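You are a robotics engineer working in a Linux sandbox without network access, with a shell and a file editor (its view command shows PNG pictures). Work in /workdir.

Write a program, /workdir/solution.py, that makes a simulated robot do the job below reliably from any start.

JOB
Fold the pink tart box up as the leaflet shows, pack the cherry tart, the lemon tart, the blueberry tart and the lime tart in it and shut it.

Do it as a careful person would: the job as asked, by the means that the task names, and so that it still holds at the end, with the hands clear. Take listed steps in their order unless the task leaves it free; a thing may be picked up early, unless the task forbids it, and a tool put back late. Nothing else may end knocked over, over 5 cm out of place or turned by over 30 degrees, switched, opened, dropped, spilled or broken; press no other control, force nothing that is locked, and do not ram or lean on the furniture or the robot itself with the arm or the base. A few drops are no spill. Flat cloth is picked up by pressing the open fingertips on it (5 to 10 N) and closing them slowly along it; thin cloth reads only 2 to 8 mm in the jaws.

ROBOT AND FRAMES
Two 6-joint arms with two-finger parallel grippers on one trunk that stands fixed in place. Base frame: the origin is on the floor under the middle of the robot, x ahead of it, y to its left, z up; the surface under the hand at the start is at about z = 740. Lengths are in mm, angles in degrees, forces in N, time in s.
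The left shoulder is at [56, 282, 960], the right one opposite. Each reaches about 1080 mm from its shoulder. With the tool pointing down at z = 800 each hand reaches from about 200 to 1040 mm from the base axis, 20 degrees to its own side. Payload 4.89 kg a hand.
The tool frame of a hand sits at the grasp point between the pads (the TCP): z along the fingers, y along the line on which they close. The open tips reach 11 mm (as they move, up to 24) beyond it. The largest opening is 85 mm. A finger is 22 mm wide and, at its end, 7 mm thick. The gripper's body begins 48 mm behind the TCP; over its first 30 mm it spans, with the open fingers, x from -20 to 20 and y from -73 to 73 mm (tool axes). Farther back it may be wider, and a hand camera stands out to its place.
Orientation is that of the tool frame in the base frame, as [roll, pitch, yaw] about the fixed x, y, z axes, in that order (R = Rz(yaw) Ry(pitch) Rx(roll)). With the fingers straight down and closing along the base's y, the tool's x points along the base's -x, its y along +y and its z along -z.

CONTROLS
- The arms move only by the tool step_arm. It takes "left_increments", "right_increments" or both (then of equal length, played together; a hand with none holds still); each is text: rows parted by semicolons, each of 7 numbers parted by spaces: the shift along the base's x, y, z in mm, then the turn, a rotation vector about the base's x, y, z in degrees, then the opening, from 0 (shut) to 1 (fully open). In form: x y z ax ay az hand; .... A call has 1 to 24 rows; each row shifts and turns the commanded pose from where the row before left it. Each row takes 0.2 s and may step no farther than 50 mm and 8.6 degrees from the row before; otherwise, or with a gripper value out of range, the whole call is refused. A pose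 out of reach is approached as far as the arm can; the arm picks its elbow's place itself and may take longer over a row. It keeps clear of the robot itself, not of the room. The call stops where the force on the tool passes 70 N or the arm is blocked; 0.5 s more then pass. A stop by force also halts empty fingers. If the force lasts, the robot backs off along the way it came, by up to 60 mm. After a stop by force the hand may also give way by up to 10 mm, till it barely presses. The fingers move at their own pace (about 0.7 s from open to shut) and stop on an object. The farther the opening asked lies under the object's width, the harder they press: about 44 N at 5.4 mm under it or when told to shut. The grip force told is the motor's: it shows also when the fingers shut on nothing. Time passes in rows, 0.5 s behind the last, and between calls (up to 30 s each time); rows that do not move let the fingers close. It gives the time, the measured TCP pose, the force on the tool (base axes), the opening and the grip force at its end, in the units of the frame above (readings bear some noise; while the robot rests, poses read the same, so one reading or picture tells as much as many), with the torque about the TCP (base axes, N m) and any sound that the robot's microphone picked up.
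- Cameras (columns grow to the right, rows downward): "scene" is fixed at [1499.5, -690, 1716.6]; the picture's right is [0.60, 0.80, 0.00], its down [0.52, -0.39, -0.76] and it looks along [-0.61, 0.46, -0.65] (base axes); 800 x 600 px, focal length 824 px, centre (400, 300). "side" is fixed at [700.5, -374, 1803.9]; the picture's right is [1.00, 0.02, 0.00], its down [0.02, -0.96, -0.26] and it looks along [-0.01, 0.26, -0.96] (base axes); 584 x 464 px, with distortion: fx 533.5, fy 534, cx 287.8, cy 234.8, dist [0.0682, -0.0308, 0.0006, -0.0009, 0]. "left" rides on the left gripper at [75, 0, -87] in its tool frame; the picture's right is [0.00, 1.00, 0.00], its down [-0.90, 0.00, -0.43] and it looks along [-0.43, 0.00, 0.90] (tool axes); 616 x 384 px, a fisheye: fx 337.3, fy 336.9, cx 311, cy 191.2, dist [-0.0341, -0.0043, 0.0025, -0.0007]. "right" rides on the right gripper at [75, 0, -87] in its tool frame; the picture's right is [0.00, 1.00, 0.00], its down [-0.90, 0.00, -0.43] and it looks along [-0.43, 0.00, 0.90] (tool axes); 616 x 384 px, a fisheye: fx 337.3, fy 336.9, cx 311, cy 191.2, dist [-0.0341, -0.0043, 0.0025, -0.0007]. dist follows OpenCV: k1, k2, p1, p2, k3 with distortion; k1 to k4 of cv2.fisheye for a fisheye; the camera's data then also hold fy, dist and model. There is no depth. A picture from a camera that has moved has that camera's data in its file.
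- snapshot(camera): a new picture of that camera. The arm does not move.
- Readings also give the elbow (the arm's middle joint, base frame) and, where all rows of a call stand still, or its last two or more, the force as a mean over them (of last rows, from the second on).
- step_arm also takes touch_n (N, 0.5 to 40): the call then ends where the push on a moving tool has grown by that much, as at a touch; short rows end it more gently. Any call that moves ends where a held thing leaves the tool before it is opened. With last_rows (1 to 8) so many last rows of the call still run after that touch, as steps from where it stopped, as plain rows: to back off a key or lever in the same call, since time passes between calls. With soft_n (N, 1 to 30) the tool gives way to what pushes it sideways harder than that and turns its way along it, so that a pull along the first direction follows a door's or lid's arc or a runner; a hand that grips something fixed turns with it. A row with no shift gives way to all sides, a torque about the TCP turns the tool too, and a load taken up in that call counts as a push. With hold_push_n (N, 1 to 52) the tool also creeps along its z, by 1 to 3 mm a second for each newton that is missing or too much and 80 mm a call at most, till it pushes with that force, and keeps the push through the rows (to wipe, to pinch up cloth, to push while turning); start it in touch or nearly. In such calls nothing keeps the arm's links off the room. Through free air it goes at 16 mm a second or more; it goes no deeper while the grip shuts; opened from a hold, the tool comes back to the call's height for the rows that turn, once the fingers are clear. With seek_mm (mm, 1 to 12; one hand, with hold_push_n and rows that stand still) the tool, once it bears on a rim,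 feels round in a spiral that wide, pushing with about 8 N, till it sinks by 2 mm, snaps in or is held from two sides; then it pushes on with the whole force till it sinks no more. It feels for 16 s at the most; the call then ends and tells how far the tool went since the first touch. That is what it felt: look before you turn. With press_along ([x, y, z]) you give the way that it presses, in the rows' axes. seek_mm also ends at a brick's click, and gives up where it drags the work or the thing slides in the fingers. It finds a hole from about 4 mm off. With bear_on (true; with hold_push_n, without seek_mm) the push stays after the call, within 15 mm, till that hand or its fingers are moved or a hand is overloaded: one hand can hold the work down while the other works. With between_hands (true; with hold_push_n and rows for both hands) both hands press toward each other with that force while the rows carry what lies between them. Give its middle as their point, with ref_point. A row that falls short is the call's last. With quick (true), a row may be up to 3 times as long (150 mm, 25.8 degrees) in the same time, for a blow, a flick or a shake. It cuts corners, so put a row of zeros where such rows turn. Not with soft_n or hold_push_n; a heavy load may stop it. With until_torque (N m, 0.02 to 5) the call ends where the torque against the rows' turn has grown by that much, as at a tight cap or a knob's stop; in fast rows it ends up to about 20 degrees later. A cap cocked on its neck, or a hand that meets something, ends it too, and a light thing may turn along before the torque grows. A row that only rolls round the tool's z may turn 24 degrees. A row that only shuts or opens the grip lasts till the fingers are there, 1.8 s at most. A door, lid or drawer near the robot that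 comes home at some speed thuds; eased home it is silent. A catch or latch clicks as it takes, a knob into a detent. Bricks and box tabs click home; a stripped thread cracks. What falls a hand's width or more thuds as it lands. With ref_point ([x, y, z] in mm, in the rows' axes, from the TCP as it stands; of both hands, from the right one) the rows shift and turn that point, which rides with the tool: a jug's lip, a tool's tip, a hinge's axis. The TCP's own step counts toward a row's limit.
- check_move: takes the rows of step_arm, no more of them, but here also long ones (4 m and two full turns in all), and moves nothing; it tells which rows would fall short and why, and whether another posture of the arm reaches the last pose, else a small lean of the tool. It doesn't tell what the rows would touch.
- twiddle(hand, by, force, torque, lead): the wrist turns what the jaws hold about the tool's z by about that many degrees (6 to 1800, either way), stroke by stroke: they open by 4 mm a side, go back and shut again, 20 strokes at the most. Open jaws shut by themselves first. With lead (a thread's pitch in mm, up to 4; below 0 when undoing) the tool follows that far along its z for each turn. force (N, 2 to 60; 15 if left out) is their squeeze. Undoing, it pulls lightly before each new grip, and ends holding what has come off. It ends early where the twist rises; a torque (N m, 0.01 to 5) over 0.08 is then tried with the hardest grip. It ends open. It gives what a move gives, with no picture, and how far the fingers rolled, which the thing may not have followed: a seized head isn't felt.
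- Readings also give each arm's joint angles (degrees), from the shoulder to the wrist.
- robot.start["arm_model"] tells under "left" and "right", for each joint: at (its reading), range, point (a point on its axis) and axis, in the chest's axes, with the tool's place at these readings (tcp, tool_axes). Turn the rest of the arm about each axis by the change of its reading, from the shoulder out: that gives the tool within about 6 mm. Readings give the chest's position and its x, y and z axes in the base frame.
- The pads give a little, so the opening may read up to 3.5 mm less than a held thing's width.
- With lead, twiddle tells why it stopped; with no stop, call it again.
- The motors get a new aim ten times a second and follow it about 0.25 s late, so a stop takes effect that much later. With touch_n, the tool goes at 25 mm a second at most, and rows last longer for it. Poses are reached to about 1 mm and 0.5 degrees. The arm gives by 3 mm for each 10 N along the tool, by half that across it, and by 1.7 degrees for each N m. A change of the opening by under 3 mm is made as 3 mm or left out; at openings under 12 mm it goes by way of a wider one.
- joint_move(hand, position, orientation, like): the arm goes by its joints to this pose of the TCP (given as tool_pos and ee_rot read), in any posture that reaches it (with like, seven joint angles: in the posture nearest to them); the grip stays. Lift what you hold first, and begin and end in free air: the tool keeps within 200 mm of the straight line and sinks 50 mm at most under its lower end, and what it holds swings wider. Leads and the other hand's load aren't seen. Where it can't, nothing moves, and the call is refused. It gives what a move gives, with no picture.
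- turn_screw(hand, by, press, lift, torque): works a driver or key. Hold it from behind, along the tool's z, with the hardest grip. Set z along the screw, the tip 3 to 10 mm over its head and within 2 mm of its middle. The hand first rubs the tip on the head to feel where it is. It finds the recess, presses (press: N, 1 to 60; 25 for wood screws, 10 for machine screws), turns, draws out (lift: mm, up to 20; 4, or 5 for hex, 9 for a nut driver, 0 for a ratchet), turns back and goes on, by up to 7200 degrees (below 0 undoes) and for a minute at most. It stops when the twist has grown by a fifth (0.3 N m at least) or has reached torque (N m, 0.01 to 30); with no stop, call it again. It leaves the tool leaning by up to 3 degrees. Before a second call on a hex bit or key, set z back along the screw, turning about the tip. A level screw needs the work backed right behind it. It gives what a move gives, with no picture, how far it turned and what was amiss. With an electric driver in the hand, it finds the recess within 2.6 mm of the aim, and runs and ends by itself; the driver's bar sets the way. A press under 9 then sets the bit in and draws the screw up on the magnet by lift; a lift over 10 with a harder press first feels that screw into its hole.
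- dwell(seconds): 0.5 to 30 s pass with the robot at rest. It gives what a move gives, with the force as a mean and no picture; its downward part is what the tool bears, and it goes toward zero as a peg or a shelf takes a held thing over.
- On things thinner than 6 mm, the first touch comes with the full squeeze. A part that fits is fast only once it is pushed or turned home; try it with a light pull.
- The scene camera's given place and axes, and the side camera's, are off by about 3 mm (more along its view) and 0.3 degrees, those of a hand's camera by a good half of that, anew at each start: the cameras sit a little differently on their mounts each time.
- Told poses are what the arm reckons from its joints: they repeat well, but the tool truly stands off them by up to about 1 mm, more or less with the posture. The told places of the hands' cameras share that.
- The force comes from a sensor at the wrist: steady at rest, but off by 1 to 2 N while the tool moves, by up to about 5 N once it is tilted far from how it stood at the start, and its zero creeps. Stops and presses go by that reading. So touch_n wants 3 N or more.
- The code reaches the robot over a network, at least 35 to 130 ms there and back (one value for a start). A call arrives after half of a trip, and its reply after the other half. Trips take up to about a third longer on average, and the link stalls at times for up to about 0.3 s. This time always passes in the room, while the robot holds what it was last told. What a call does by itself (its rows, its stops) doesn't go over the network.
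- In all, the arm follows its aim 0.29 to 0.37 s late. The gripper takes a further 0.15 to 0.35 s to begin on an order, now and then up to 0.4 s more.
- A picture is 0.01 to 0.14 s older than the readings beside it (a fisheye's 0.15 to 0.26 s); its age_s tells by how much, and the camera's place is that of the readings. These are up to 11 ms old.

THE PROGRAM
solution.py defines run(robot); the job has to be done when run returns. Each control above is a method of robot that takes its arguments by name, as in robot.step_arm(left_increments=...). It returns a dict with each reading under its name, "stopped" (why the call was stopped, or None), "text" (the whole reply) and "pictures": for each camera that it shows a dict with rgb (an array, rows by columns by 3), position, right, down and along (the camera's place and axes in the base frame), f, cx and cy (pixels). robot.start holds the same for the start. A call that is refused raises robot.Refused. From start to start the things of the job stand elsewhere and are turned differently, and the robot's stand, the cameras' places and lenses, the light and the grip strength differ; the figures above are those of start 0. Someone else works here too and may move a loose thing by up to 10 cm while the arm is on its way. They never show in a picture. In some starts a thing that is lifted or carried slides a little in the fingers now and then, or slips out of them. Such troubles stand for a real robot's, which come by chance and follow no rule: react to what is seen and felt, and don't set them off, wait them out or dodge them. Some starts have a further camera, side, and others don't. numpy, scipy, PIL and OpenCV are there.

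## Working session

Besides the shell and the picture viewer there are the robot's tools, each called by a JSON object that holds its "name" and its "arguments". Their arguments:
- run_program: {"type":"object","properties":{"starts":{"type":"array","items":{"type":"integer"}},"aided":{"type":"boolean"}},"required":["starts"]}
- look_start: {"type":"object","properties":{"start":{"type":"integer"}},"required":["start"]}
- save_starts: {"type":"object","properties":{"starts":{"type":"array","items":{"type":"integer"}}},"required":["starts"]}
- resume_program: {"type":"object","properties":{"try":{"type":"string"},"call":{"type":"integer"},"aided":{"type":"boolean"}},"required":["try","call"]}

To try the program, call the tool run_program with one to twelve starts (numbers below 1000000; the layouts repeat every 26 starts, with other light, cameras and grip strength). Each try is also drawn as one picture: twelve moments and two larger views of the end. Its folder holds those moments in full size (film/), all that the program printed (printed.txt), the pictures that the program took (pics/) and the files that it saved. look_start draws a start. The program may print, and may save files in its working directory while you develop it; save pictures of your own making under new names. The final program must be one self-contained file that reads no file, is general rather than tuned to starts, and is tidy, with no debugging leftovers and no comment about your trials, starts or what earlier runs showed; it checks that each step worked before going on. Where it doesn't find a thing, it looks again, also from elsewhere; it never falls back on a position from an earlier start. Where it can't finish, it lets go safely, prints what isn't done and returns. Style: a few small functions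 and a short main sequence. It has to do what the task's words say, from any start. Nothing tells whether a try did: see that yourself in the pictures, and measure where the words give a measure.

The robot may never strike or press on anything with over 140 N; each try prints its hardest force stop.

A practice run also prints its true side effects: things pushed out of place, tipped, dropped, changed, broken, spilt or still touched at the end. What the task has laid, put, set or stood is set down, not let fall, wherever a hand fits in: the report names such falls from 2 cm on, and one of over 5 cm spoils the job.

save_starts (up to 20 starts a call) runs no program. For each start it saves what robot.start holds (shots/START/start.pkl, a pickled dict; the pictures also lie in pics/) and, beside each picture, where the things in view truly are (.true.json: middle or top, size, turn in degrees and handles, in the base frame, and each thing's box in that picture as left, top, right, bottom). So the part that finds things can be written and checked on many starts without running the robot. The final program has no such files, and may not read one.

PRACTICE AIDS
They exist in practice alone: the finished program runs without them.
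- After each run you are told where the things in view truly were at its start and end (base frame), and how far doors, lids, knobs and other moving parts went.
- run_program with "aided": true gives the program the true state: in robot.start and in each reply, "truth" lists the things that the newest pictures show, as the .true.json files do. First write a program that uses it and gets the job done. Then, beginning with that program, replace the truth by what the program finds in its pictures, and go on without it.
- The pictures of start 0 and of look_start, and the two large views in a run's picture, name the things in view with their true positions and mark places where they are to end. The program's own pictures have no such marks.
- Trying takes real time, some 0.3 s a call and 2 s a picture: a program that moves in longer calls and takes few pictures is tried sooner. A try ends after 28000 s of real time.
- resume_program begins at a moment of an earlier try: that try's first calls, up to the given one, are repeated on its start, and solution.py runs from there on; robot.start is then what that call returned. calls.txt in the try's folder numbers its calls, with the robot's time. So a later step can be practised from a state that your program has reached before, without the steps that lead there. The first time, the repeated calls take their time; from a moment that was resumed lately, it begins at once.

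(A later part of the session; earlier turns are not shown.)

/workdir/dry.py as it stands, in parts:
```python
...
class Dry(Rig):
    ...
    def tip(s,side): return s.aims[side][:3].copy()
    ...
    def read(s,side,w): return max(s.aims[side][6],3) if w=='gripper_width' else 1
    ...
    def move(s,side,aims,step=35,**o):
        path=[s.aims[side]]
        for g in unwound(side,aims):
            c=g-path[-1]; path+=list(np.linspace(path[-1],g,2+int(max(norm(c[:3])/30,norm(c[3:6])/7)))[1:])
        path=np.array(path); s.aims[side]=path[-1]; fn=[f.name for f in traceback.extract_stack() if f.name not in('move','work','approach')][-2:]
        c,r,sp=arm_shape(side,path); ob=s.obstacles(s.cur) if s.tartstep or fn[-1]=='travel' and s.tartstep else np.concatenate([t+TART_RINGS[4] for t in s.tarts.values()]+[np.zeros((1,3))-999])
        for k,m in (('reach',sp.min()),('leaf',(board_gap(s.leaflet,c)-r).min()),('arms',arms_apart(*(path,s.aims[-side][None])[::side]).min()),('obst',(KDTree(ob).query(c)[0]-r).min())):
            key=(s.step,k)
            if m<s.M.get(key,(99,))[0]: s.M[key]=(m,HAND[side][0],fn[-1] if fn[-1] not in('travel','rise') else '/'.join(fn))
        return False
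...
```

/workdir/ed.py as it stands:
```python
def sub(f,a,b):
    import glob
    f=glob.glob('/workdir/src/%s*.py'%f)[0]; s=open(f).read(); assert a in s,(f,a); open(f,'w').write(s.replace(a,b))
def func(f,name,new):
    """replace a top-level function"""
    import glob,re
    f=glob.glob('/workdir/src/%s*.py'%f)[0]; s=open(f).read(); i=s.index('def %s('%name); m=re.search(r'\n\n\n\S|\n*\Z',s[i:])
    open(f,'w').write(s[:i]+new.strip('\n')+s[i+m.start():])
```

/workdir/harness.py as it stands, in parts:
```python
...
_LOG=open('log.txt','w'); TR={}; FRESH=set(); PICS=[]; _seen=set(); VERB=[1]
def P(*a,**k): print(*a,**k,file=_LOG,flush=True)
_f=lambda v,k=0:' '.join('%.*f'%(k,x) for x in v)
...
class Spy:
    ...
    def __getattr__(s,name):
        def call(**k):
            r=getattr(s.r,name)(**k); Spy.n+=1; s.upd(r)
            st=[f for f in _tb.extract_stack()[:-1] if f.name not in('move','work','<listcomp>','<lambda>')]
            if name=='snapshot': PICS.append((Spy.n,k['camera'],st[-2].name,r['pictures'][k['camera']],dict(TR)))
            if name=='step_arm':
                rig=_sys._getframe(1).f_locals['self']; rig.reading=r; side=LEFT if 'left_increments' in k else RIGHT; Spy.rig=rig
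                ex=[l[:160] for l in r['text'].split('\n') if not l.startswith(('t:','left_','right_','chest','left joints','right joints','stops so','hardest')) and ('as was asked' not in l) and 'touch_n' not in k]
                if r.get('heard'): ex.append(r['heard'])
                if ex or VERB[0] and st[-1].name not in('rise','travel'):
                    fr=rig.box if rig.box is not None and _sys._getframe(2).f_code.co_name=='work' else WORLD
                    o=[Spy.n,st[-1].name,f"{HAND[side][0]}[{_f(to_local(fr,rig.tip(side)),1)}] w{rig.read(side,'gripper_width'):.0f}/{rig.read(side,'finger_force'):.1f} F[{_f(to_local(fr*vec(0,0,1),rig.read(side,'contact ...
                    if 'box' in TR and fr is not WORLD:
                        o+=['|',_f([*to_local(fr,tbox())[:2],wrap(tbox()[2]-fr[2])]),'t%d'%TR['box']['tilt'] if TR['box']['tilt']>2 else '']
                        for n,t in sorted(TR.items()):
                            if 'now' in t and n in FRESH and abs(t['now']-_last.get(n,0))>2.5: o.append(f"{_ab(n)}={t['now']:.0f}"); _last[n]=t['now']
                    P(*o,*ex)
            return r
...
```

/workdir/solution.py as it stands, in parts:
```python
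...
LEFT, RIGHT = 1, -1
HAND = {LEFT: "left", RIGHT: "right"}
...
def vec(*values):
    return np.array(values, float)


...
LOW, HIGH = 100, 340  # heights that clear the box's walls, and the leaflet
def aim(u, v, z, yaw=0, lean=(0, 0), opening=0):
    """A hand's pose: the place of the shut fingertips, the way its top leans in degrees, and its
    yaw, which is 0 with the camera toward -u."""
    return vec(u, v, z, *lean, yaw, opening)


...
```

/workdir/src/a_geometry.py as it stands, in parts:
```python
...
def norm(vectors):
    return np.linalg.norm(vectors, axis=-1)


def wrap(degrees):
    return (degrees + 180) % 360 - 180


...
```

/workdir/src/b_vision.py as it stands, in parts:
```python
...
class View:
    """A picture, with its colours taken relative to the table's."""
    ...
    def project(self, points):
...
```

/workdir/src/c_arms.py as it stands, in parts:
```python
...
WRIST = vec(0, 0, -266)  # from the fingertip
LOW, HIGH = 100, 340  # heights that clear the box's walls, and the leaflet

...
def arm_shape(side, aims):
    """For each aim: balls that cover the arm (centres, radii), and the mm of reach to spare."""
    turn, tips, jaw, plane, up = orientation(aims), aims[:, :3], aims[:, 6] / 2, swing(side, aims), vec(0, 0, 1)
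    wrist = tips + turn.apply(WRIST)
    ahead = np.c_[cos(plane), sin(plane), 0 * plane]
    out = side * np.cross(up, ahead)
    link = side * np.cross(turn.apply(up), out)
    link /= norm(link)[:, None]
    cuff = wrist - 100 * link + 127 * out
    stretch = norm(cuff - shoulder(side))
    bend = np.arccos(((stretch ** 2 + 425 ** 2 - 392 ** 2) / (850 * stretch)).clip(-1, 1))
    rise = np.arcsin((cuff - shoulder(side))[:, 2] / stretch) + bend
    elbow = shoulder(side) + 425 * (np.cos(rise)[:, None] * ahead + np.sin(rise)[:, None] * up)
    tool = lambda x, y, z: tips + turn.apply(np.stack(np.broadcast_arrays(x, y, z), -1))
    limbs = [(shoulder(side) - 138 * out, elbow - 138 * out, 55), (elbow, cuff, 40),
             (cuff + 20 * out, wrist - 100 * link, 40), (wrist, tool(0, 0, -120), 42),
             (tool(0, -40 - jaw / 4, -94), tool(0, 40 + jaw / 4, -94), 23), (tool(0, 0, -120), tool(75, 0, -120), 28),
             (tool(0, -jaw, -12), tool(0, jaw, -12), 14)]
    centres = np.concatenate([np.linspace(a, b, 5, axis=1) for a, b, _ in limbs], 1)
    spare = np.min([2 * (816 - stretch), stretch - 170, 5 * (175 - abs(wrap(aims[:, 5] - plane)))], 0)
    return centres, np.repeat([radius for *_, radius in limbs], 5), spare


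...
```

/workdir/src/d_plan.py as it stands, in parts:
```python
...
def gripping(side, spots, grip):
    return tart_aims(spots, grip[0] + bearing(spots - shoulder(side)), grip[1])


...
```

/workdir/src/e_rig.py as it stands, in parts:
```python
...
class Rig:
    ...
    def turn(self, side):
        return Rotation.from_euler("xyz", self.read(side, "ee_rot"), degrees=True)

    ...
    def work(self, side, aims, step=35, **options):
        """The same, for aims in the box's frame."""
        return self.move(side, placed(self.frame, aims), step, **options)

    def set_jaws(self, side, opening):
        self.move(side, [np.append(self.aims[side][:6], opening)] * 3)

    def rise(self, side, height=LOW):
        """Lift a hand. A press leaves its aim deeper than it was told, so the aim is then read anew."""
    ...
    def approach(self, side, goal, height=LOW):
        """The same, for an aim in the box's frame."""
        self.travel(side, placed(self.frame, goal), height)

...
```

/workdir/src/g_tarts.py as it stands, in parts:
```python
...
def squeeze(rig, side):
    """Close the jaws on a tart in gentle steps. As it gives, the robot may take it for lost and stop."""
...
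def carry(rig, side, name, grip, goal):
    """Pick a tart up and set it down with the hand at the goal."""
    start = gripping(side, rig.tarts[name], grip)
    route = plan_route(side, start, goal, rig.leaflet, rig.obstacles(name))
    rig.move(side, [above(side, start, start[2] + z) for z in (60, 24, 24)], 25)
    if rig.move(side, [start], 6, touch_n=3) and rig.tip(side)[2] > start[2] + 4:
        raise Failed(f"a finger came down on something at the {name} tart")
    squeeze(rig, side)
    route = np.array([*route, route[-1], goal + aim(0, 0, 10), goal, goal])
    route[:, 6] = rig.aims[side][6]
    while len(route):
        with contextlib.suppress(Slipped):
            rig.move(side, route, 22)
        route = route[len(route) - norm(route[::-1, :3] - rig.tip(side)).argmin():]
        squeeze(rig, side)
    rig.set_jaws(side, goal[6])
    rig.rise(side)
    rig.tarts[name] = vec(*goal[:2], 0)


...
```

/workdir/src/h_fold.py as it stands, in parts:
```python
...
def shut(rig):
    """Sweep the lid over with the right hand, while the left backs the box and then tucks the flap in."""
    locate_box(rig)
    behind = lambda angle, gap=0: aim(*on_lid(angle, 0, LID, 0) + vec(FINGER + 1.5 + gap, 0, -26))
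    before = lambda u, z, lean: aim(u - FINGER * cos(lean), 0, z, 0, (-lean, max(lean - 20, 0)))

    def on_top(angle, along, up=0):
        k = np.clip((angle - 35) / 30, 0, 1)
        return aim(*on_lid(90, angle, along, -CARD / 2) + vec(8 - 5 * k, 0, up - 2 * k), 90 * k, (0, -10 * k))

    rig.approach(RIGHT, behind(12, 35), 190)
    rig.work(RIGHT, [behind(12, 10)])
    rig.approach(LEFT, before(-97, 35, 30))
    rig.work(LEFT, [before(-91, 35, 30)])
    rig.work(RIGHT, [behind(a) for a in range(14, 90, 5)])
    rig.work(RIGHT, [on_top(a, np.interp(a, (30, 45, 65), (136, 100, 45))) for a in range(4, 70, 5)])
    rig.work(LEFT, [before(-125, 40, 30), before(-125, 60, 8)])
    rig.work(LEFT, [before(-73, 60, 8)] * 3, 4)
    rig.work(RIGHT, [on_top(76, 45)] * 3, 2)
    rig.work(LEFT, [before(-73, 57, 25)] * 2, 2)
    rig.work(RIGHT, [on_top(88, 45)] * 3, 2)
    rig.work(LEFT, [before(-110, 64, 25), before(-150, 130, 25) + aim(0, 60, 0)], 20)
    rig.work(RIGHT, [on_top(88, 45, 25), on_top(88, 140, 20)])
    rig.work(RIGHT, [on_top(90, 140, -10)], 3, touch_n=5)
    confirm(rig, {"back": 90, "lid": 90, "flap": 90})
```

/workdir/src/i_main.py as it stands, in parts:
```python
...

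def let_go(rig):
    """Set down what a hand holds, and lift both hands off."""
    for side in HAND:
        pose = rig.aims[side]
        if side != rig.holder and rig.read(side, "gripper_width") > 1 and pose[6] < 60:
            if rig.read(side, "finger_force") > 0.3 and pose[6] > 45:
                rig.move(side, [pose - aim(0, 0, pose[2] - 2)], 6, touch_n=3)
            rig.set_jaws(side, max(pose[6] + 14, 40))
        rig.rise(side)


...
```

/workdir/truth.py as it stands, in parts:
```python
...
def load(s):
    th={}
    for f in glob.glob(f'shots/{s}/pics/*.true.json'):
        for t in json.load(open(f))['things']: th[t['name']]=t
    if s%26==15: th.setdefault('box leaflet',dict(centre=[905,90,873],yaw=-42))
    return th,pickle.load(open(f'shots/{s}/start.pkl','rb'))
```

{"name": "run_program", "arguments": {"starts": [13], "aided": true}}

```text
start 13: the program ran to its end; ended at 315 s after 151 calls; force stops 0; side effects: none; picture: runs/051_start13/film.png
truly, at the start (base frame, mm): pink tart box middle [590.0, -87.0, 741.0], turned -91.0 degrees; cherry tart middle [318.0, -133.0, 750.0], turned -30.0 degrees; pink tart box inside top [592.0, -87.0, 743.0], turned -91.0 degrees; lemon tart middle [339.0, 32.0, 750.0], turned -57.0 degrees; blueberry tart middle [1019.0, -149.0, 750.0], turned -27.0 degrees; lime tart middle [1024.0, 45.0, 750.0], turned -154.0 degrees; box leaflet middle [700.0, 241.0, 873.0], turned -3.0 degrees; pink tart box left side middle [592.0, 20.0, 741.0], turned to -0.0 degrees (shut 90.0, open 0.0); pink tart box left back ear middle [704.0, 18.0, 741.0], turned to 0.0 degrees (shut 90.0, open 0.0); pink tart box left front ear middle [480.0, 22.0, 741.0], turned to -0.0 degrees (shut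 90.0, open 0.0); pink tart box right side middle [588.0, -194.0, 741.0], turned to -0.0 degrees (shut 90.0, open 0.0); pink tart box right front ear middle [476.0, -192.0, 741.0], turned to -0.0 degrees (shut 90.0, open 0.0); pink tart box right back ear middle [700.0, -196.0, 741.0], turned to 0.0 degrees (shut 90.0, open 0.0); pink tart box front wall middle [478.0, -85.0, 741.0], turned to -0.0 degrees (shut 90.0, open 0.0); pink tart box left lid wing middle [815.0, 5.0, 741.0], turned to 0.0 degrees (shut 90.0, open 0.0); pink tart box back wall middle [702.0, -89.0, 741.0], turned to -0.0 degrees (shut 90.0, open 0.0)
truly, at the end (base frame, mm): pink tart box middle [504.0, -105.0, 742.0], turned -102.0 degrees; cherry tart middle [425.0, 132.0, 750.0], turned -21.0 degrees; pink tart box inside top [505.0, -105.0, 743.0], turned -102.0 degrees; lemon tart middle [325.0, 152.0, 750.0], turned -50.0 degrees; blueberry tart middle [396.0, 226.0, 750.0], turned 20.0 degrees; lime tart middle [257.0, 73.0, 750.0], turned -123.0 degrees; pink tart box inner wall middle [337.0, -71.0, 742.0], turned to 0.0 degrees (shut 90.0, open 0.0); pink tart box left front ear middle [415.0, 23.0, 742.0], turned to 0.0 degrees (shut 90.0, open 0.0); pink tart box wall top middle [365.0, -76.0, 742.0], turned to 0.0 degrees (shut 90.0, open 0.0); pink tart box front wall middle [394.0, -82.0, 742.0], turned to 0.0 degrees (shut 90.0, open 0.0); pink tart box right front ear middle [375.0, -172.0, 765.0], turned to -6.6 degrees (shut 90.0, open 0.0); pink tart box left side middle [525.0, 0.0, 742.0], turned to 0.0 degrees (shut 90.0, open 0.0); pink tart box right side middle [486.0, -191.0, 766.0], turned to 74.8 degrees (shut 90.0, open 0.0); pink tart box left back ear middle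 [635.0, -23.0, 742.0], turned to 0.0 degrees (shut 90.0, open 0.0); pink tart box back wall middle [613.0, -128.0, 741.0], turned to -0.0 degrees (shut 90.0, open 0.0)
truly, parts that move: pink tart box left side turns from 90 (shut) to 0 (open) degrees: -0 at the start, -0 to -0 on the way, 0 at the end; pink tart box left back ear turns from 90 (shut) to 0 (open) degrees: 0 at the start, 0 to 0 on the way, 0 at the end; pink tart box left front ear turns from 90 (shut) to 0 (open) degrees: -0 at the start, -0 to -0 on the way, 0 at the end; pink tart box right side turns from 90 (shut) to 0 (open) degrees: -0 at the start, -0 to 143.8 on the way, 74.8 at the end; pink tart box right front ear turns from 90 (shut) to 0 (open) degrees: -0 at the start, -19.2 to -0 on the way, -6.6 at the end; pink tart box right back ear turns from 90 (shut) to 0 (open) degrees: 0 at the start, -19.2 to 0 on the way, -6.6 at the end; pink tart box front wall turns from 90 (shut) to 0 (open) degrees: -0 at the start, -0 to -0 on the way, 0 at the end; pink tart box left lid wing turns from 90 (shut) to 0 (open) degrees: 0 at the start, 0 to 0 on the way, 0 at the end
put_aside: the right arm is out of reach
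```

```bash
cd /workdir && sed -i 's/sp.min()/np.min(sp)/' dry.py; ./L | grep -v "set_jaws" | cut -c1-250 | sed 's/array//g; s/  */ /g'
```

```text
/workdir/runs/051_start13
Sun Jan 3 07:51:32 UTC 2027
== 0 survey from 0 t=30
hover cherry [0. 0.] {'cherry': ([1. , 0.6])}
24 carry l[429.7 439.7 359.6] w85/0.1 F[0 -0 1]
25 carry r[319.6 -131.5 2.4] w72/0.0 F[-1 -0 1]
32 carry l[429.8 439.6 359.5] w85/0.0 F[-1 0 0]
33 carry l[429.7 439.6 359.6] w85/0.1 F[-1 0 0]
== 1 put_aside cherry from 20 t=62
hover lemon [0. 0.] {'cherry': ([0.2, 1.7]), 'lemon': ([0.2, 0.7])}
40 carry l[429.7 439.7 359.6] w85/0.2 F[-0 0 -0]
41 carry r[340.0 32.1 1.7] w72/0.1 F[-0 -1 0]
48 carry l[429.8 439.6 359.5] w85/0.2 F[-0 1 0]
49 carry l[429.7 439.6 359.6] w85/0.1 F[-0 1 0]
== 2 put_aside lemon from 35 t=92
58 bear_on l[0.5 40.0 -9.8] w86/1.2 F[-2 4 45] | 2 -2 0 
hold [ 0. 40. -1. 0. 10. -90. 85.] seen [-1.9 -0.4] 0.1
62 feel_edge r[-1.1 -154.3 -0.2] w0/16.4 F[-1 0 2] | 2 -2 0 
63 feel_edge r[0.2 -145.7 0.3] w0/11.0 F[-3 -16 3] | 2 -2 0 
edge 2.2 floor 0.0
64 pry r[0.8 -131.2 33.1] w0/10.8 F[-4 -19 9] | 3 0 0 rs=41
65 crease r[0.4 -146.0 1.3] w0/17.0 F[0 -0 0] | 3 0 0 rs=17
66 crease r[1.3 -94.9 41.1] w0/10.9 F[1 -4 2] | 3 0 0 rs=89
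67 crease r[1.4 -60.9 25.7] w0/11.4 F[-1 -11 10] | 3 0 0 rbe=-19 rfe=-19 rs=144
68 crease r[0.8 -130.5 99.6] w0/16.4 F[1 -1 0] | 3 0 0 rbe=-7 rfe=-7 rs=75
confirm right side 0.00 0.00 err (([3.1, 0.4]), np.float64(-0.4))
== 5 fold_side -1 from 51 t=146 rbe=-7 rfe=-7 rs=75
80 haul l[429.4 439.6 359.7] w85/0.0 F[0 -1 -0]
== 6 haul from 73 t=171
== 7 true_up from 85 t=189
hover blueberry [ 0. 25.] {'blueberry': ([ 1.1, -2. ])}
97 carry l[429.4 439.6 359.7] w85/0.0 F[-0 -0 0]
98 carry r[1020.9 -153.0 5.5] w72/0.1 F[-0 -0 1]
105 carry l[429.5 439.6 359.6] w85/0.0 F[-0 0 -0]
106 carry l[429.5 439.6 359.7] w85/0.1 F[-0 0 -0]
== 10 put_aside blueberry from 93 t=222
hover lime [-170. -52.] {'lime': ([-0.9, -2. ])}
114 carry l[429.4 439.6 359.7] w85/0.0 F[1 -0 0]
115 carry r[1024.1 43.8 9.2] w72/0.1 F[-0 1 3]
122 carry l[429.5 439.6 359.7] w85/0.0 F[1 0 -0]
123 carry l[429.4 439.6 359.7] w85/0.2 F[0 0 0]
124 carry l[429.4 439.6 359.7] w85/0.1 F[0 0 0] right hand out of reach, approached as far as the arm can: row 10 (row 10: the arm would meet the robot's body; short by 10.0 mm and 0.0 degrees)
!! 124 put_aside: the right arm is out of reach
125 let_go r[265.2 71.2 26.1] w51/1.6 F[0 -1 2]
127 travel l[429.3 439.6 359.8] w85/0.1 F[0 -0 1] heard: thud thud
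hover lime [-170. -52.] {}
hover lime [20. 0.] {'lime': ([ 1. , -0.4]), 'lemon': ([-0. , -1.4])}
140 carry l[429.4 439.6 359.7] w85/0.1 F[0 0 0]
141 carry r[329.7 71.6 2.0] w72/0.1 F[0 -1 1]
148 carry l[429.4 439.6 359.7] w85/0.0 F[0 -0 1]
149 carry l[429.4 439.6 359.7] w85/0.0 F[0 -0 0]
== 11 put_aside lime from 108 t=314
calls 151
```

```bash
cd /workdir && python3 - <<'E'
from ed import *
s=open('harness.py').read()
s=s.replace("side=LEFT if 'left_increments' in k else RIGHT","side=_sys._getframe(1).f_locals['side']").replace("not in('rise','travel')","not in('rise','travel','set_jaws','carry','nudge_side','bear_on')").replace("    if UNTIL is not None and k>=UNTIL: return True\n","").replace("; n0=Spy.n\n","; n0=Spy.n\n    if UNTIL is not None and k>=UNTIL: return True\n")
s=s.replace("def P(*a,**k): print(*a,**k,file=_LOG,flush=True)","""def _s(x):
    if isinstance(x,dict): return ' '.join(k[:3]+':'+_s(v) for k,v in x.items())
    if isinstance(x,(tuple,list)) or isinstance(x,np.ndarray) and x.ndim: return '('+' '.join(map(_s,x))+')'
    return '%.4g'%round(float(x),2) if isinstance(x,(float,np.floating,np.ndarray)) else str(x)
def P(*a,**k): print(*map(_s,a),**k,file=_LOG,flush=True)""")
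open('harness.py','w').write(s)
sub('c','''    spare = [2 * (816 - stretch), stretch - 170, 5 * (175 - abs(wrap(aims[:, 5] - plane)))]''','''    trunk = (centres[:, 10:20] - TRUNK_EDGE)[..., ::2].max(2).min(1) - 42
    spare = [2 * (816 - stretch), stretch - 170, 5 * (175 - abs(wrap(aims[:, 5] - plane))), trunk]''')
sub('c',"stretched out, folded up or at the end of its wrist's turn.","stretched out, folded up, at the end of its wrist's turn or at the trunk.")
sub('c','LOW, HIGH =','TRUNK_EDGE = vec(155, 0, 235)  # its front top edge\nLOW, HIGH =')
sub('g','''    while len(route):
        with contextlib.suppress(Slipped):
            rig.move(side, route, 22)
        route = route[len(route) - norm(route[::-1, :3] - rig.tip(side)).argmin():]
        squeeze(rig, side)
''','''    passed = lambda: len(route) - norm(route[::-1, :3] - rig.tip(side)).argmin()
    while passed() < len(route):
        try:
            rig.move(side, route[passed():], 22)
        except Slipped:
            pass
        except Failed:
            rig.move(side, route[:passed()][::-1], 22)
            raise
        squeeze(rig, side)
''')
sub('g','route = np.array([*route,','route = np.array([start, *route,')
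func('i','let_go','''
def let_go(rig):
    for side in HAND:
        opening = rig.aims[side][6]
        if side != rig.holder and rig.read(side, "gripper_width") > 1 and opening < 60:
            rig.set_jaws(side, max(opening + 14, 40))
        rig.rise(side)
''')
E
OMP_NUM_THREADS=1 python3 dry.py 0; ./R 051 11
```

```text
051_start13 call 108multiprocessing.pool.RemoteTraceback: 
"""
Traceback (most recent call last):
  File "/workdir/dry.py", line 29, in go
    rig.table,rig.box,rig.leaflet,rig.tarts=tb,b.copy(),l,dict(T); rig.stops=plan_hauls(tb,b,plan_work_pose(tb,l))
                                                                                             ~~~~~~~~~~~~~~^^^^^^
  File "<string>", line 382, in plan_work_pose
  File "<string>", line 368, in best
Failed: no room to fold the box
"""

The above exception was the direct cause of the following exception:

Traceback (most recent call last):
  File "/workdir/dry.py", line 45, in <module>
    for n,out,M in Pool(4).map(go,[int(x) for x in sys.argv[2:]] or range(26)):
                   ~~~~~~~~~~~^^^^^^^^^^^^^^^^^^^^^^^^^^^^^^^^^^^^^^^^^^^^^^^^
Failed: no room to fold the box
```

```bash
cd /workdir && cat > t5.py <<'E'
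from dry import *
st=pickle.load(open('shots/14/start.pkl','rb')); p=st['pictures']['scene']; v=View(p); im=cv2.resize(p['rgb'][...,::-1].copy(),None,fx=1.5,fy=1.5); im=np.uint8(255*(im/255.)**0.6)
for x,z,c in((140,57,(0,0,255)),(140,-43,(0,255,0)),(-140,57,(255,0,0))):
    X,Y=v.project(np.array([(x,y,z) for y in range(-500,501,50)],float))
    for a,b in zip(X,Y): cv2.circle(im,(int(a*1.5),int(b*1.5)),2,c,-1)
cv2.imwrite('v.png',im[:560,:800])
S=pickle.loads(pickle.load(open('runs/051_start13/state.pkl','rb'))[11])[2]
a=gripping(RIGHT,vec(265,71,0),(-170,-52))+aim(0,0,17); c,r,sp=arm_shape(RIGHT,a[None]); print(c[0,[0,4,5,9,10,14,15,19]].round(),sp)
E
python3 t5.py
```

```text
[[ -23. -310.  220.]
 [ 232. -119.  501.]
 [ 315. -229.  501.]
 [ 238. -278.  120.]
 [ 250. -294.  120.]
 [ 162. -176.  120.]
 [ 219. -134.  190.]
 [ 244.  -21.  100.]] [array([1135.14451189]), array([78.42774405]), array([177.57840395]), array([-35.3150425])]
```

View /workdir/v.png

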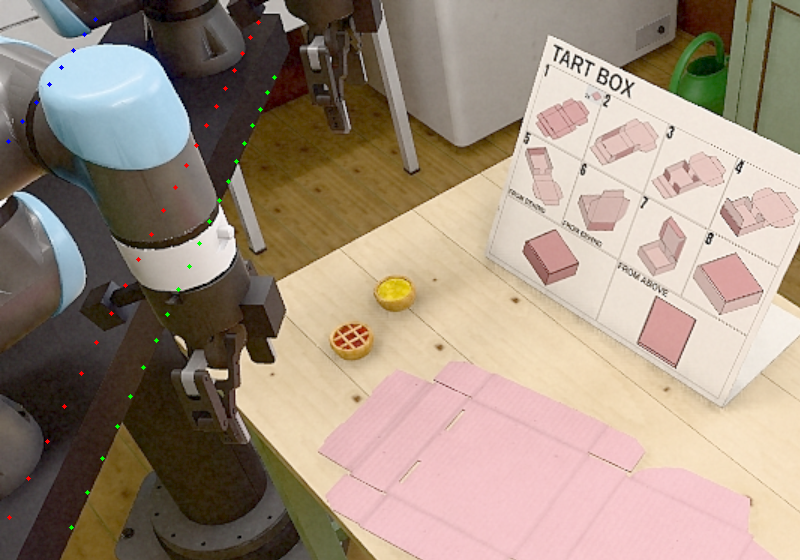

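```bash
cd /workdir && python3 - <<'E'
from ed import *
sub('c',"vec(155, 0, 235)  # its front top edge","vec(185, 0, 88)  # of the room that the robot keeps clear round its trunk")
E
OMP_NUM_THREADS=1 python3 dry.py 0 2>&1 | tail -20; ./R 051 11
```

```text
0 FAIL put_asideblu no room to grip the tart
2 FAIL put_asideblu no room to grip the tart
5 FAIL put_asidelim no room to grip the tart
20 FAIL put_asidelim no room to put the tart aside
25 FAIL put_asidelim no room to grip the tart
arms fold_front r lock_front 2 15:-5 14:-2
arms fold_side-1 r overview/travel 1 5:-14
arms packlem r hover_over/travel 1 5:-7
arms packlim r hover_over/travel 1 2:-16
arms put_asidelim r hover_over/travel 1 5:-12
leaf fold_ears1 l bend_ear/travel 1 12:2
leaf packlim r hover_over/travel 1 20:-13
leaf put_asideblu r carry 1 1:2
051_start13 call 108
```

{"name": "resume_program", "arguments": {"try": "051_start13", "call": 108, "aided": true}}

```text
start 13: the program ran to its end; ended at 1024 s after 332 calls; force stops 0; side effects: none; picture: runs/052_start13/film.png
truly, at the start (base frame, mm): pink tart box middle [590.0, -87.0, 741.0], turned -91.0 degrees; cherry tart middle [318.0, -133.0, 750.0], turned -30.0 degrees; pink tart box inside top [592.0, -87.0, 743.0], turned -91.0 degrees; lemon tart middle [339.0, 32.0, 750.0], turned -57.0 degrees; blueberry tart middle [1019.0, -149.0, 750.0], turned -27.0 degrees; lime tart middle [1024.0, 45.0, 750.0], turned -154.0 degrees; box leaflet middle [700.0, 241.0, 873.0], turned -3.0 degrees; pink tart box left side middle [592.0, 20.0, 741.0], turned to -0.0 degrees (shut 90.0, open 0.0); pink tart box left back ear middle [704.0, 18.0, 741.0], turned to 0.0 degrees (shut 90.0, open 0.0); pink tart box left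 front ear middle [480.0, 22.0, 741.0], turned to -0.0 degrees (shut 90.0, open 0.0); pink tart box right side middle [588.0, -194.0, 741.0], turned to -0.0 degrees (shut 90.0, open 0.0); pink tart box right front ear middle [476.0, -192.0, 741.0], turned to -0.0 degrees (shut 90.0, open 0.0); pink tart box right back ear middle [700.0, -196.0, 741.0], turned to 0.0 degrees (shut 90.0, open 0.0); pink tart box front wall middle [478.0, -85.0, 741.0], turned to -0.0 degrees (shut 90.0, open 0.0); pink tart box left lid wing middle [815.0, 5.0, 741.0], turned to 0.0 degrees (shut 90.0, open 0.0); pink tart box back wall middle [702.0, -89.0, 741.0], turned to -0.0 degrees (shut 90.0, open 0.0)
truly, at the end (base frame, mm): pink tart box middle [500.0, -104.0, 741.0], turned -103.0 degrees; cherry tart middle [461.0, -128.0, 753.0], turned 41.0 degrees; pink tart box inside top [501.0, -105.0, 743.0], turned -103.0 degrees; lemon tart middle [526.0, -144.0, 753.0], turned -172.0 degrees; blueberry tart middle [540.0, -78.0, 753.0], turned -5.0 degrees; lime tart middle [476.0, -66.0, 753.0], turned 140.0 degrees; pink tart box right side middle [482.0, -184.0, 767.0], turned to 89.1 degrees (shut 90.0, open 0.0); pink tart box right lid wing middle [675.0, -222.0, 824.0], turned to 90.4 degrees (shut 90.0, open 0.0)
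truly, parts that move: pink tart box left side turns from 90 (shut) to 0 (open) degrees: -0 at the start, -0 to 143.8 on the way, 89.1 at the end; pink tart box left back ear turns from 90 (shut) to 0 (open) degrees: 0 at the start, -19.2 to 172 on the way, 90 at the end; pink tart box left front ear turns from 90 (shut) to 0 (open) degrees: -0 at the start, -19.2 to 145.9 on the way, 89.6 at the end; pink tart box right side turns from 90 (shut) to 0 (open) degrees: -0 at the start, -0 to 143.8 on the way, 89.1 at the end; pink tart box right front ear turns from 90 (shut) to 0 (open) degrees: -0 at the start, -19.2 to 149.2 on the way, 89.6 at the end; pink tart box right back ear turns from 90 (shut) to 0 (open) degrees: 0 at the start, -19.2 to 172 on the way, 89.9 at the end; pink tart box front wall turns from 90 (shut) to 0 (open) degrees: -0 at the start, -0 to 95.2 on the way, 89.4 at the end; pink tart box left lid wing turns from 90 (shut) to 0 (open) degrees: 0 at the start, 0 to 172 on the way, 92.8 at the end
shut: the left arm is out of reach
shut: the left arm is out of reach
shut: the left arm is out of reach
shut: the left arm is out of reach
Not done: shut
```

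```bash
cd /workdir && ./L | cut -c1-200
```

```text
/workdir/runs/052_start13
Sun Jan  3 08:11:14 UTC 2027
hover lime (-170 -52) lim:(-0.9 -3)
120 set_jaws r[1023.6 42.6 9.0] w54/2.9 F[-0 0 3] stopped in row 3 (right hand): the held thing left the tool; the commanded pose is now the measured one
== 11 put_aside lime from 108 t=260 rfe=-7 rs=75
hold (0 -40 -1 0 -10 90 85) seen (3.5 1.5) -0.4
136 feel_edge l[-1.2 154.2 -0.6] w0/16.9 F[2 -0 2] | 2 2 -1  rbe=-7 rfe=-7 rs=75
137 feel_edge l[-0.1 144.7 0.0] w0/11.4 F[-1 12 3] | 2 2 -1 
edge 1.2 floor -0.4
138 pry l[0.3 131.6 32.4] w0/10.8 F[-1 18 8] | 2 -0 -1  ls=40
139 crease l[-0.3 146.4 1.3] w0/17.0 F[-0 0 1] | 2 -0 -1  ls=16
140 crease l[0.1 94.9 40.4] w0/10.6 F[0 4 2] | 2 -0 -1  ls=89
141 crease l[-0.2 60.7 25.3] w0/10.8 F[-1 10 10] | 2 -0 -1  lbe=-19 lfe=-19 ls=144
142 crease l[0.3 130.1 99.4] w0/17.2 F[0 -0 0] | 2 -0 -1  lbe=-6 lfe=-6 ls=75
confirm left side 0.00 0.28 err ((1.1 -0.3) -0.4)
== 13 fold_side 1 from 125 t=319 lbe=-6 lfe=-6 ls=75 rbe=-7
hold (0 -40 -1 0 -10 90 85) seen (3.4 2.7) -0.8
158 bend_ear l[53.8 55.7 29.5] w0/15.4 F[1 -1 0] | 1 1 -1  lbe=148 ls=70
159 bend_ear l[114.8 63.2 101.9] w0/16.0 F[0 -1 0] | 1 1 -1  lbe=76
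161 bend_ear l[-52.9 55.3 29.2] w0/15.7 F[-1 -2 1] | 1 2 -1  lfe=146
162 bend_ear l[-113.4 63.7 102.3] w0/15.6 F[-0 -0 -1] | 1 2 -1  lfe=75
confirm left front ear 0.00 0.16 err ((1.2 0.6) -0.5)
confirm left back ear 0.00 0.00 err ((1.2 0.6) -0.5)
== 14 fold_ears 1 from 148 t=377 lbe=76 lfe=75
hold (0 40 -1 0 10 -90 85) seen (-1.8 -0.4) -0.1
182 bend_ear r[53.2 -55.7 30.0] w0/11.5 F[1 -1 0] | 1 0 -0  ls=75 rbe=150 rs=70
183 bend_ear r[113.8 -63.1 103.1] w0/11.2 F[0 -1 0] | 1 0 -0  rbe=77
185 bend_ear r[-53.3 -55.9 29.1] w0/11.8 F[-0 -0 1] | 2 0 -0  rfe=149
186 bend_ear r[-113.7 -63.4 102.3] w0/11.5 F[-0 -1 1] | 2 0 -0  rfe=76
confirm right front ear 0.00 0.06 err ((2 0.7) -0.4)
confirm right back ear 0.00 0.06 err ((2 0.7) -0.4)
== 15 fold_ears -1 from 171 t=436 rbe=77 rfe=76
hold (60 5 12 10 15 -90 0) seen (-2.9 -0.6) 0
206 feel_edge r[-215.0 1.5 0.0] w0/16.4 F[-1 -1 1] | -1 -0 -1  rs=75
207 feel_edge r[-204.3 -0.0 0.2] w0/10.5 F[-13 -1 2] | -1 -0 -1 
edge 0.7 floor 0.2
208 pry r[-202.4 -0.7 7.8] w0/10.9 F[-12 -1 1] | 1 0 -1  fw=3
209 raise_front r[-210.6 -0.4 0.5] w0/16.7 F[-0 -1 1] | 1 0 -1 
210 pry r[-159.6 -0.0 51.4] w0/11.0 F[-3 -2 2] | 2 0 -1  fw=6 iw=16 wt=57
211 raise_front r[-211.0 -0.4 0.2] w0/16.5 F[0 -0 0] | 2 0 -1  fw=0 iw=4 wt=26
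212 raise_front r[-182.5 0.2 6.4] w0/16.6 F[-0 -0 2] | 2 0 -1 
213 raise_front r[-158.0 0.1 20.9] w0/16.5 F[-3 0 1] | 2 0 -1  fw=8 iw=10 wt=45
214 raise_front r[-68.1 0.5 68.0] w0/16.8 F[-2 -2 3] | 2 0 -1  fw=93 lfe=107 ls=72 rfe=107 wt=42
215 raise_front r[-67.1 0.8 63.8] w0/16.4 F[-0 -2 8] | 2 0 -1  lfe=112 rfe=111 wt=46
225 lock_front r[-55.9 1.3 25.1] w0/16.7 F[7 -1 10] | 5 -0 -1  fw=90 iw=60 lfe=90 ls=90 rfe=90 rs=90 wt=98
226 lock_front r[-61.0 1.3 13.2] w0/16.7 F[28 -0 7] | 3 -0 -2  iw=93 wt=76
227 lock_front r[-64.2 1.4 13.2] w0/16.9 F[29 -0 11] | 3 -0 -2  iw=104 wt=71
228 lock_front r[-67.0 1.3 13.2] w0/17.1 F[26 -0 10] | 3 -0 -2  iw=110
229 lock_front r[-67.5 1.4 12.7] w0/16.7 F[36 -1 6] | 2 -1 -2 
230 lock_front r[-82.8 0.9 69.7] w0/16.3 F[1 -1 1] | 2 -1 -2  iw=101 wt=78
231 lock_front r[-80.5 0.9 53.4] w0/11.3 F[-2 -8 37] | 3 -0 -2  iw=90 wt=89 heard: click, click click, click
confirm front 0.03 0.42 err ((1.7 -0.4) -0.3)
confirm inner wall 0.00 0.03 err ((1.7 -0.4) -0.3)
== 16 fold_front from 195 t=543 fw=89 iw=90 lfe=90 ls=89 rfe=90 rs=89 wt=89
hold (210 40 -1 0 10 -90 85) seen (0.6 -4.2) 0.5
249 feel_edge r[215.8 -141.7 -8.0] w0/16.9 F[0 -1 1] | 2 -0 -0 
250 feel_edge r[215.7 -131.7 0.9] w0/10.8 F[-2 -12 1] | 2 -0 -0 
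edge 0.2 floor 0.3
251 pry r[216.0 -121.0 28.8] w0/10.8 F[-1 -18 9] | 2 -0 -0  rlw=41
252 crease r[215.7 -133.0 2.0] w0/17.0 F[-0 -2 0] | 2 -0 -0  rlw=17
253 crease r[215.2 -89.7 35.8] w0/11.5 F[-0 -6 3] | 2 -0 -0  rlw=90
254 crease r[215.9 -53.3 7.1] w0/11.3 F[-4 -7 19] | 2 -0 -0  rlw=172
255 crease r[215.6 -124.4 100.0] w0/17.2 F[-0 -1 1] | 2 -0 -0  rlw=93
257 bend_ear r[47.9 -63.4 28.9] w0/11.1 F[3 6 2] | 2 -1 -0  rbe=172
258 bend_ear r[113.9 -55.8 102.0] w0/17.1 F[-0 -1 0] | 2 -1 -0  rbe=90
confirm right wing 0.00 0.00 err ((1.4 -0.2) -0.4)
== 17 fold_wing -1 from 238 t=609 rbe=90 rlw=93
hold (210 -40 -1 0 -10 90 85) seen (3.7 -0.7) 0
274 feel_edge l[214.8 142.4 -0.9] w0/17.0 F[0 -0 2] | 1 -1 -0 
275 feel_edge l[214.4 129.9 -0.9] w0/11.4 F[-0 6 2] | 1 -1 -0 
edge -1.6 floor -0.7
276 pry l[215.3 122.2 26.1] w0/11.2 F[-3 17 7] | 1 1 -0  llw=39
277 crease l[214.6 133.8 1.3] w0/17.3 F[-0 1 0] | 1 1 -0  llw=15
278 crease l[215.3 90.9 35.0] w0/10.7 F[2 4 3] | 1 1 -0  llw=88
279 crease l[215.1 53.8 6.3] w0/11.1 F[-2 2 15] | 1 1 -0  llw=172
280 crease l[215.0 125.7 99.3] w0/17.4 F[-0 0 2] | 1 1 -0  llw=93
282 bend_ear l[47.3 63.1 27.6] w0/11.8 F[5 -7 1] | 1 1 -0  lbe=172
283 bend_ear l[113.4 56.2 101.1] w0/17.1 F[-0 0 0] | 1 1 -0  lbe=90
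confirm left wing 0.00 0.42 err ((0.9 -1.1) -0)
== 18 fold_wing 1 from 264 t=675 lbe=90 llw=93
hold (190 25 -1 0 10 -90 85) seen (1.5 -4.7) 0.8
301 feel_edge r[366.2 0.8 0.0] w0/16.5 F[-1 -1 1] | 1 -1 -0 
302 feel_edge r[355.8 0.2 2.2] w0/11.8 F[14 2 1] | 1 -1 -0 
edge 0.3 floor 0.2
303 pry r[343.5 -0.5 30.4] w0/11.0 F[12 0 8] | 1 -0 -0  lf=43
304 crease r[357.6 -0.1 2.4] w0/16.7 F[0 -0 0] | 1 -0 -0  lf=18
305 crease r[313.3 0.2 35.7] w0/11.1 F[3 -1 2] | 1 -0 -0  lf=91
306 crease r[308.6 0.1 35.8] w0/10.8 F[3 -0 -0] | 1 -0 -0  lf=98
307 crease r[348.7 -0.1 100.3] w0/17.0 F[0 -0 -0] | 1 -0 -0  lf=50
confirm flap 0.07 0.55 err ((1.4 -0.3) 0.1)
== 19 fold_flap from 290 t=734 lf=50
hold (-20 25 12 0 10 -90 0) seen (-1.4 -4.1) 0.8
325 raise_back r[70.3 -77.1 135.8] w3/16.3 F[2 -1 -8] | 1 -1 0  bw=90
326 raise_back r[111.4 -76.1 157.6] w30/0.0 F[-1 -1 1] | 2 -1 0  bw=29
confirm back 0.11 0.21 err ((1.3 -1.1) 0.5)
== 20 raise_back from 314 t=784 bw=29 l=-1 rlw=90
hover cherry (-85 0) blu:(0.2 -2.3) che:(-0.8 -2.3)
345 set_jaws r[422.9 130.2 2.4] w52/2.1 F[-1 -1 1] stopped in row 3 (right hand): the held thing left the tool; the commanded pose is now the measured one
== 21 pack cherry from 332 t=819
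hover lemon (0 0) blu:(0.6 -0.4) lem:(0.6 -0.4)
364 set_jaws r[324.7 151.4 1.9] w51/1.5 F[-0 -1 1] stopped in row 3 (right hand): the held thing left the tool; the commanded pose is now the measured one
== 22 pack lemon from 350 t=856
hover blueberry (-5 0) blu:(0.6 -0.4)
383 set_jaws r[397.9 224.1 0.9] w60/0.0 F[-1 -1 1] stopped in row 3 (right hand): the held thing left the tool; the commanded pose is now the measured one
== 23 pack blueberry from 369 t=895
hover lime (-20 0) lim:(0.8 -2)
401 set_jaws r[405.8 314.4 1.8] w52/3.8 F[-1 -0 1] stopped in row 3 (right hand): the held thing left the tool; the commanded pose is now the measured one
== 24 pack lime from 388 t=930
412 shut r[319.7 -0.8 19.4] w0/17.5 F[0 -1 0] | 1 -0 -0  rlw=90
413 travel l[394.8 -75.9 360.1] w0/16.7 F[-0 0 0] left hand out of reach, approached as far as the arm can: row 15 (row 15: the arm would meet the other arm; short by 5.0 mm and 0.0 degrees)
!! 413 shut: the left arm is out of reach
420 shut r[317.3 -0.1 19.4] w0/17.5 F[-0 -1 0] | 2 -0 -0 
421 travel l[394.8 -75.4 360.1] w0/15.4 F[1 -0 -0] left hand out of reach, approached as far as the arm can: row 15 (row 15: the arm would meet the other arm; short by 5.0 mm and 0.0 degrees)
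!! 421 shut: the left arm is out of reach
428 shut r[318.7 -1.1 19.8] w0/16.9 F[0 -0 1] | 2 -0 -0 
429 travel l[394.6 -78.2 360.2] w0/17.1 F[1 1 -0] left hand out of reach, approached as far as the arm can: row 15 (row 15: the arm would meet the other arm; short by 3.0 mm and 0.0 degrees)
!! 429 shut: the left arm is out of reach
436 shut r[318.6 1.2 19.5] w0/15.6 F[0 -1 0] | 1 -0 -0 
437 travel l[395.3 -76.8 359.8] w0/10.9 F[0 1 -1] left hand out of reach, approached as far as the arm can: row 15 (row 15: the arm would meet the other arm; short by 3.0 mm and 0.0 degrees)
!! 437 shut: the left arm is out of reach
== 25 shut from 406 t=1014
== 26 park 1 from 438 t=1023
!! 440 Not done: shut
calls 440
```

```bash
cd /workdir && python3 - <<'E'
from ed import *
sub('c',"elbow - 138 * out, 55)","elbow - 138 * out, 68)")
sub('h','''    rig.approach(LEFT, before(-97, 35, 30))
    rig.work(LEFT, [before(-91, 35, 30)])
''','''    rig.approach(LEFT, standby)
    rig.work(LEFT, [before(-100, 80, 30), before(-100, 35, 30), before(-95, 35, 30), before(-91, 35, 30)], 20)
''')
sub('h','before(-150, 130, 25) + aim(0, 60, 0)]','standby]')
sub('h','''max(lean - 20, 0)))
''','''max(lean - 20, 0)))
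    standby = aim(-110, 110, LOW)
''')
E
OMP_NUM_THREADS=1 python3 dry.py 6 2>&1 | tail -20; ./R 052 25
```

```text
0 FAIL put_asideblu no room to grip the tart
2 FAIL put_asideblu no room to grip the tart
5 FAIL put_asidelim no room to grip the tart
20 FAIL put_asidelim no room to put the tart aside
25 FAIL put_asidelim no room to grip the tart
arms fold_front r lock_front 26 15:-5 14:-2 0:2 1:2 2:2 3:2 4:2
arms fold_side-1 r overview/travel 1 5:-14
arms packlem r hover_over/travel 1 5:-7
arms packlim r hover_over/travel 1 2:-16
arms put_asidelim r hover_over/travel 1 5:-12
leaf fold_ears1 l bend_ear/travel 1 12:2
leaf packlim r hover_over/travel 1 20:-13
leaf put_asideblu r carry 1 1:2
052_start13 call 406
```

{"name": "resume_program", "arguments": {"try": "052_start13", "call": 406, "aided": true}}

```text
start 13: the program ran to its end; ended at 997 s after 25 calls; force stops 0; side effects: none; picture: runs/053_start13/film.png
truly, at the start (base frame, mm): pink tart box middle [590.0, -87.0, 741.0], turned -91.0 degrees; cherry tart middle [318.0, -133.0, 750.0], turned -30.0 degrees; pink tart box inside top [592.0, -87.0, 743.0], turned -91.0 degrees; lemon tart middle [339.0, 32.0, 750.0], turned -57.0 degrees; blueberry tart middle [1019.0, -149.0, 750.0], turned -27.0 degrees; lime tart middle [1024.0, 45.0, 750.0], turned -154.0 degrees; box leaflet middle [700.0, 241.0, 873.0], turned -3.0 degrees; pink tart box left side middle [592.0, 20.0, 741.0], turned to -0.0 degrees (shut 90.0, open 0.0); pink tart box left back ear middle [704.0, 18.0, 741.0], turned to 0.0 degrees (shut 90.0, open 0.0); pink tart box left front ear middle [480.0, 22.0, 741.0], turned to -0.0 degrees (shut 90.0, open 0.0); pink tart box right side middle [588.0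, -194.0, 741.0], turned to -0.0 degrees (shut 90.0, open 0.0); pink tart box right front ear middle [476.0, -192.0, 741.0], turned to -0.0 degrees (shut 90.0, open 0.0); pink tart box right back ear middle [700.0, -196.0, 741.0], turned to 0.0 degrees (shut 90.0, open 0.0); pink tart box front wall middle [478.0, -85.0, 741.0], turned to -0.0 degrees (shut 90.0, open 0.0); pink tart box left lid wing middle [815.0, 5.0, 741.0], turned to 0.0 degrees (shut 90.0, open 0.0); pink tart box back wall middle [702.0, -89.0, 741.0], turned to -0.0 degrees (shut 90.0, open 0.0)
truly, at the end (base frame, mm): pink tart box middle [496.0, -103.0, 741.0], turned -103.0 degrees; cherry tart middle [458.0, -127.0, 753.0], turned 41.0 degrees; pink tart box inside top [497.0, -104.0, 743.0], turned -103.0 degrees; lemon tart middle [523.0, -144.0, 753.0], turned -172.0 degrees; blueberry tart middle [537.0, -77.0, 753.0], turned -5.0 degrees; lime tart middle [473.0, -65.0, 753.0], turned 140.0 degrees; pink tart box right side middle [478.0, -183.0, 767.0], turned to 89.5 degrees (shut 90.0, open 0.0); pink tart box right lid wing middle [481.0, -179.0, 769.0], turned to 90.4 degrees (shut 90.0, open 0.0)
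truly, parts that move: pink tart box left side turns from 90 (shut) to 0 (open) degrees: -0 at the start, -0 to 143.8 on the way, 89.5 at the end; pink tart box left back ear turns from 90 (shut) to 0 (open) degrees: 0 at the start, -19.2 to 172 on the way, 89.7 at the end; pink tart box left front ear turns from 90 (shut) to 0 (open) degrees: -0 at the start, -19.2 to 145.9 on the way, 89.6 at the end; pink tart box right side turns from 90 (shut) to 0 (open) degrees: -0 at the start, -0 to 91.5 on the way, 89.5 at the end; pink tart box right front ear turns from 90 (shut) to 0 (open) degrees: -0 at the start, -6.6 to 149.2 on the way, 89.6 at the end; pink tart box right back ear turns from 90 (shut) to 0 (open) degrees: 0 at the start, -6.6 to 172 on the way, 89.7 at the end; pink tart box front wall turns from 90 (shut) to 0 (open) degrees: -0 at the start, -0 to 95.2 on the way, 89.4 at the end; pink tart box left lid wing turns from 90 (shut) to 0 (open) degrees: 0 at the start, 0 to 172 on the way, 92.8 at the end
```

```bash
cd /workdir && ./L | cut -c1-200; cat > V <<'E'
#!/usr/bin/env python3
"""./V run idx... : sheet of the program's pictures"""
import sys,glob,pickle,cv2,numpy as np
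d=sorted(glob.glob('/workdir/runs/%s*'%sys.argv[1]))[-1]; P=pickle.load(open(d+'/pics.pkl','rb'))
ims=[cv2.resize((P[int(i)] if int(i)<=0 else min(P,key=lambda p:abs(p[0]-int(i))))[3]['rgb'][...,::-1],(616,384)) for i in sys.argv[2:]]
ims+=[0*ims[0]]*(len(ims)%2*(len(ims)>1))
cv2.imwrite('/workdir/v.png',np.vstack([np.hstack(ims[i:i+2]) for i in range(0,len(ims),2)]))
E
chmod +x V; ./V 053 0 -1
```

```text
/workdir/runs/053_start13
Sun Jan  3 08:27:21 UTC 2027
412 shut r[318.3 -0.3 20.2] w0/16.5 F[-1 -1 1] | 2 0 -1  bw=29 lbe=90 llw=93 ls=89 lf=50 rbe=90 rlw=90 rs=89
414 shut l[-100.5 0.5 35.4] w0/16.6 F[0 -1 -0] | 2 0 -1  fw=89 iw=90 lfe=90 rfe=90 wt=89
415 shut r[103.3 -0.8 188.2] w0/11.2 F[1 -0 1] | 1 0 -1  l=6
416 shut r[47.8 -0.5 73.3] w0/17.2 F[-0 0 3] | -2 0 -1  bw=90 l=66
417 shut r[48.8 -0.6 68.6] w0/17.5 F[-0 -1 4] | -2 0 -1  l=71
418 shut l[-135.6 1.0 59.8] w0/17.3 F[0 1 1] | -2 0 -1 
419 shut l[-84.4 0.0 59.6] w0/11.2 F[-3 1 0] | -2 0 -1  l=64 lf=100
420 shut r[47.8 -0.8 65.7] w0/17.2 F[2 -2 8] | -2 0 -1  l=75 lf=108
421 shut l[-83.5 0.2 57.4] w0/11.1 F[-2 0 -0] | -2 0 -1 
422 shut r[47.9 -0.5 60.9] w0/10.9 F[4 -3 18] | -2 0 -1  l=83 lf=111
423 shut l[-110.0 109.9 101.1] w0/17.0 F[1 -0 0] | -2 0 -1  l=92
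424 shut r[-50.5 -0.5 76.0] w0/16.8 F[-0 -1 0] | -2 0 -1  lf=88
425 shut r[-49.7 -0.4 50.5] w0/17.2 F[0 -0 2] | -2 0 -1 
confirm back 0.00 0.00 err ((-1.8 2.5) -0.6)
confirm lid 0.00 0.24 err ((-1.8 2.5) -0.6)
confirm flap 0.00 0.00 err ((-1.8 2.5) -0.6)
== 25 shut from 406 t=991 bw=90 fw=89 iw=90 lbe=90 lfe=90 llw=93 ls=90 l=92 lf=88 rbe=90 rfe=90 rlw=90 rs=90 wt=89
== 26 park 1 from 430 t=996
calls 431
```

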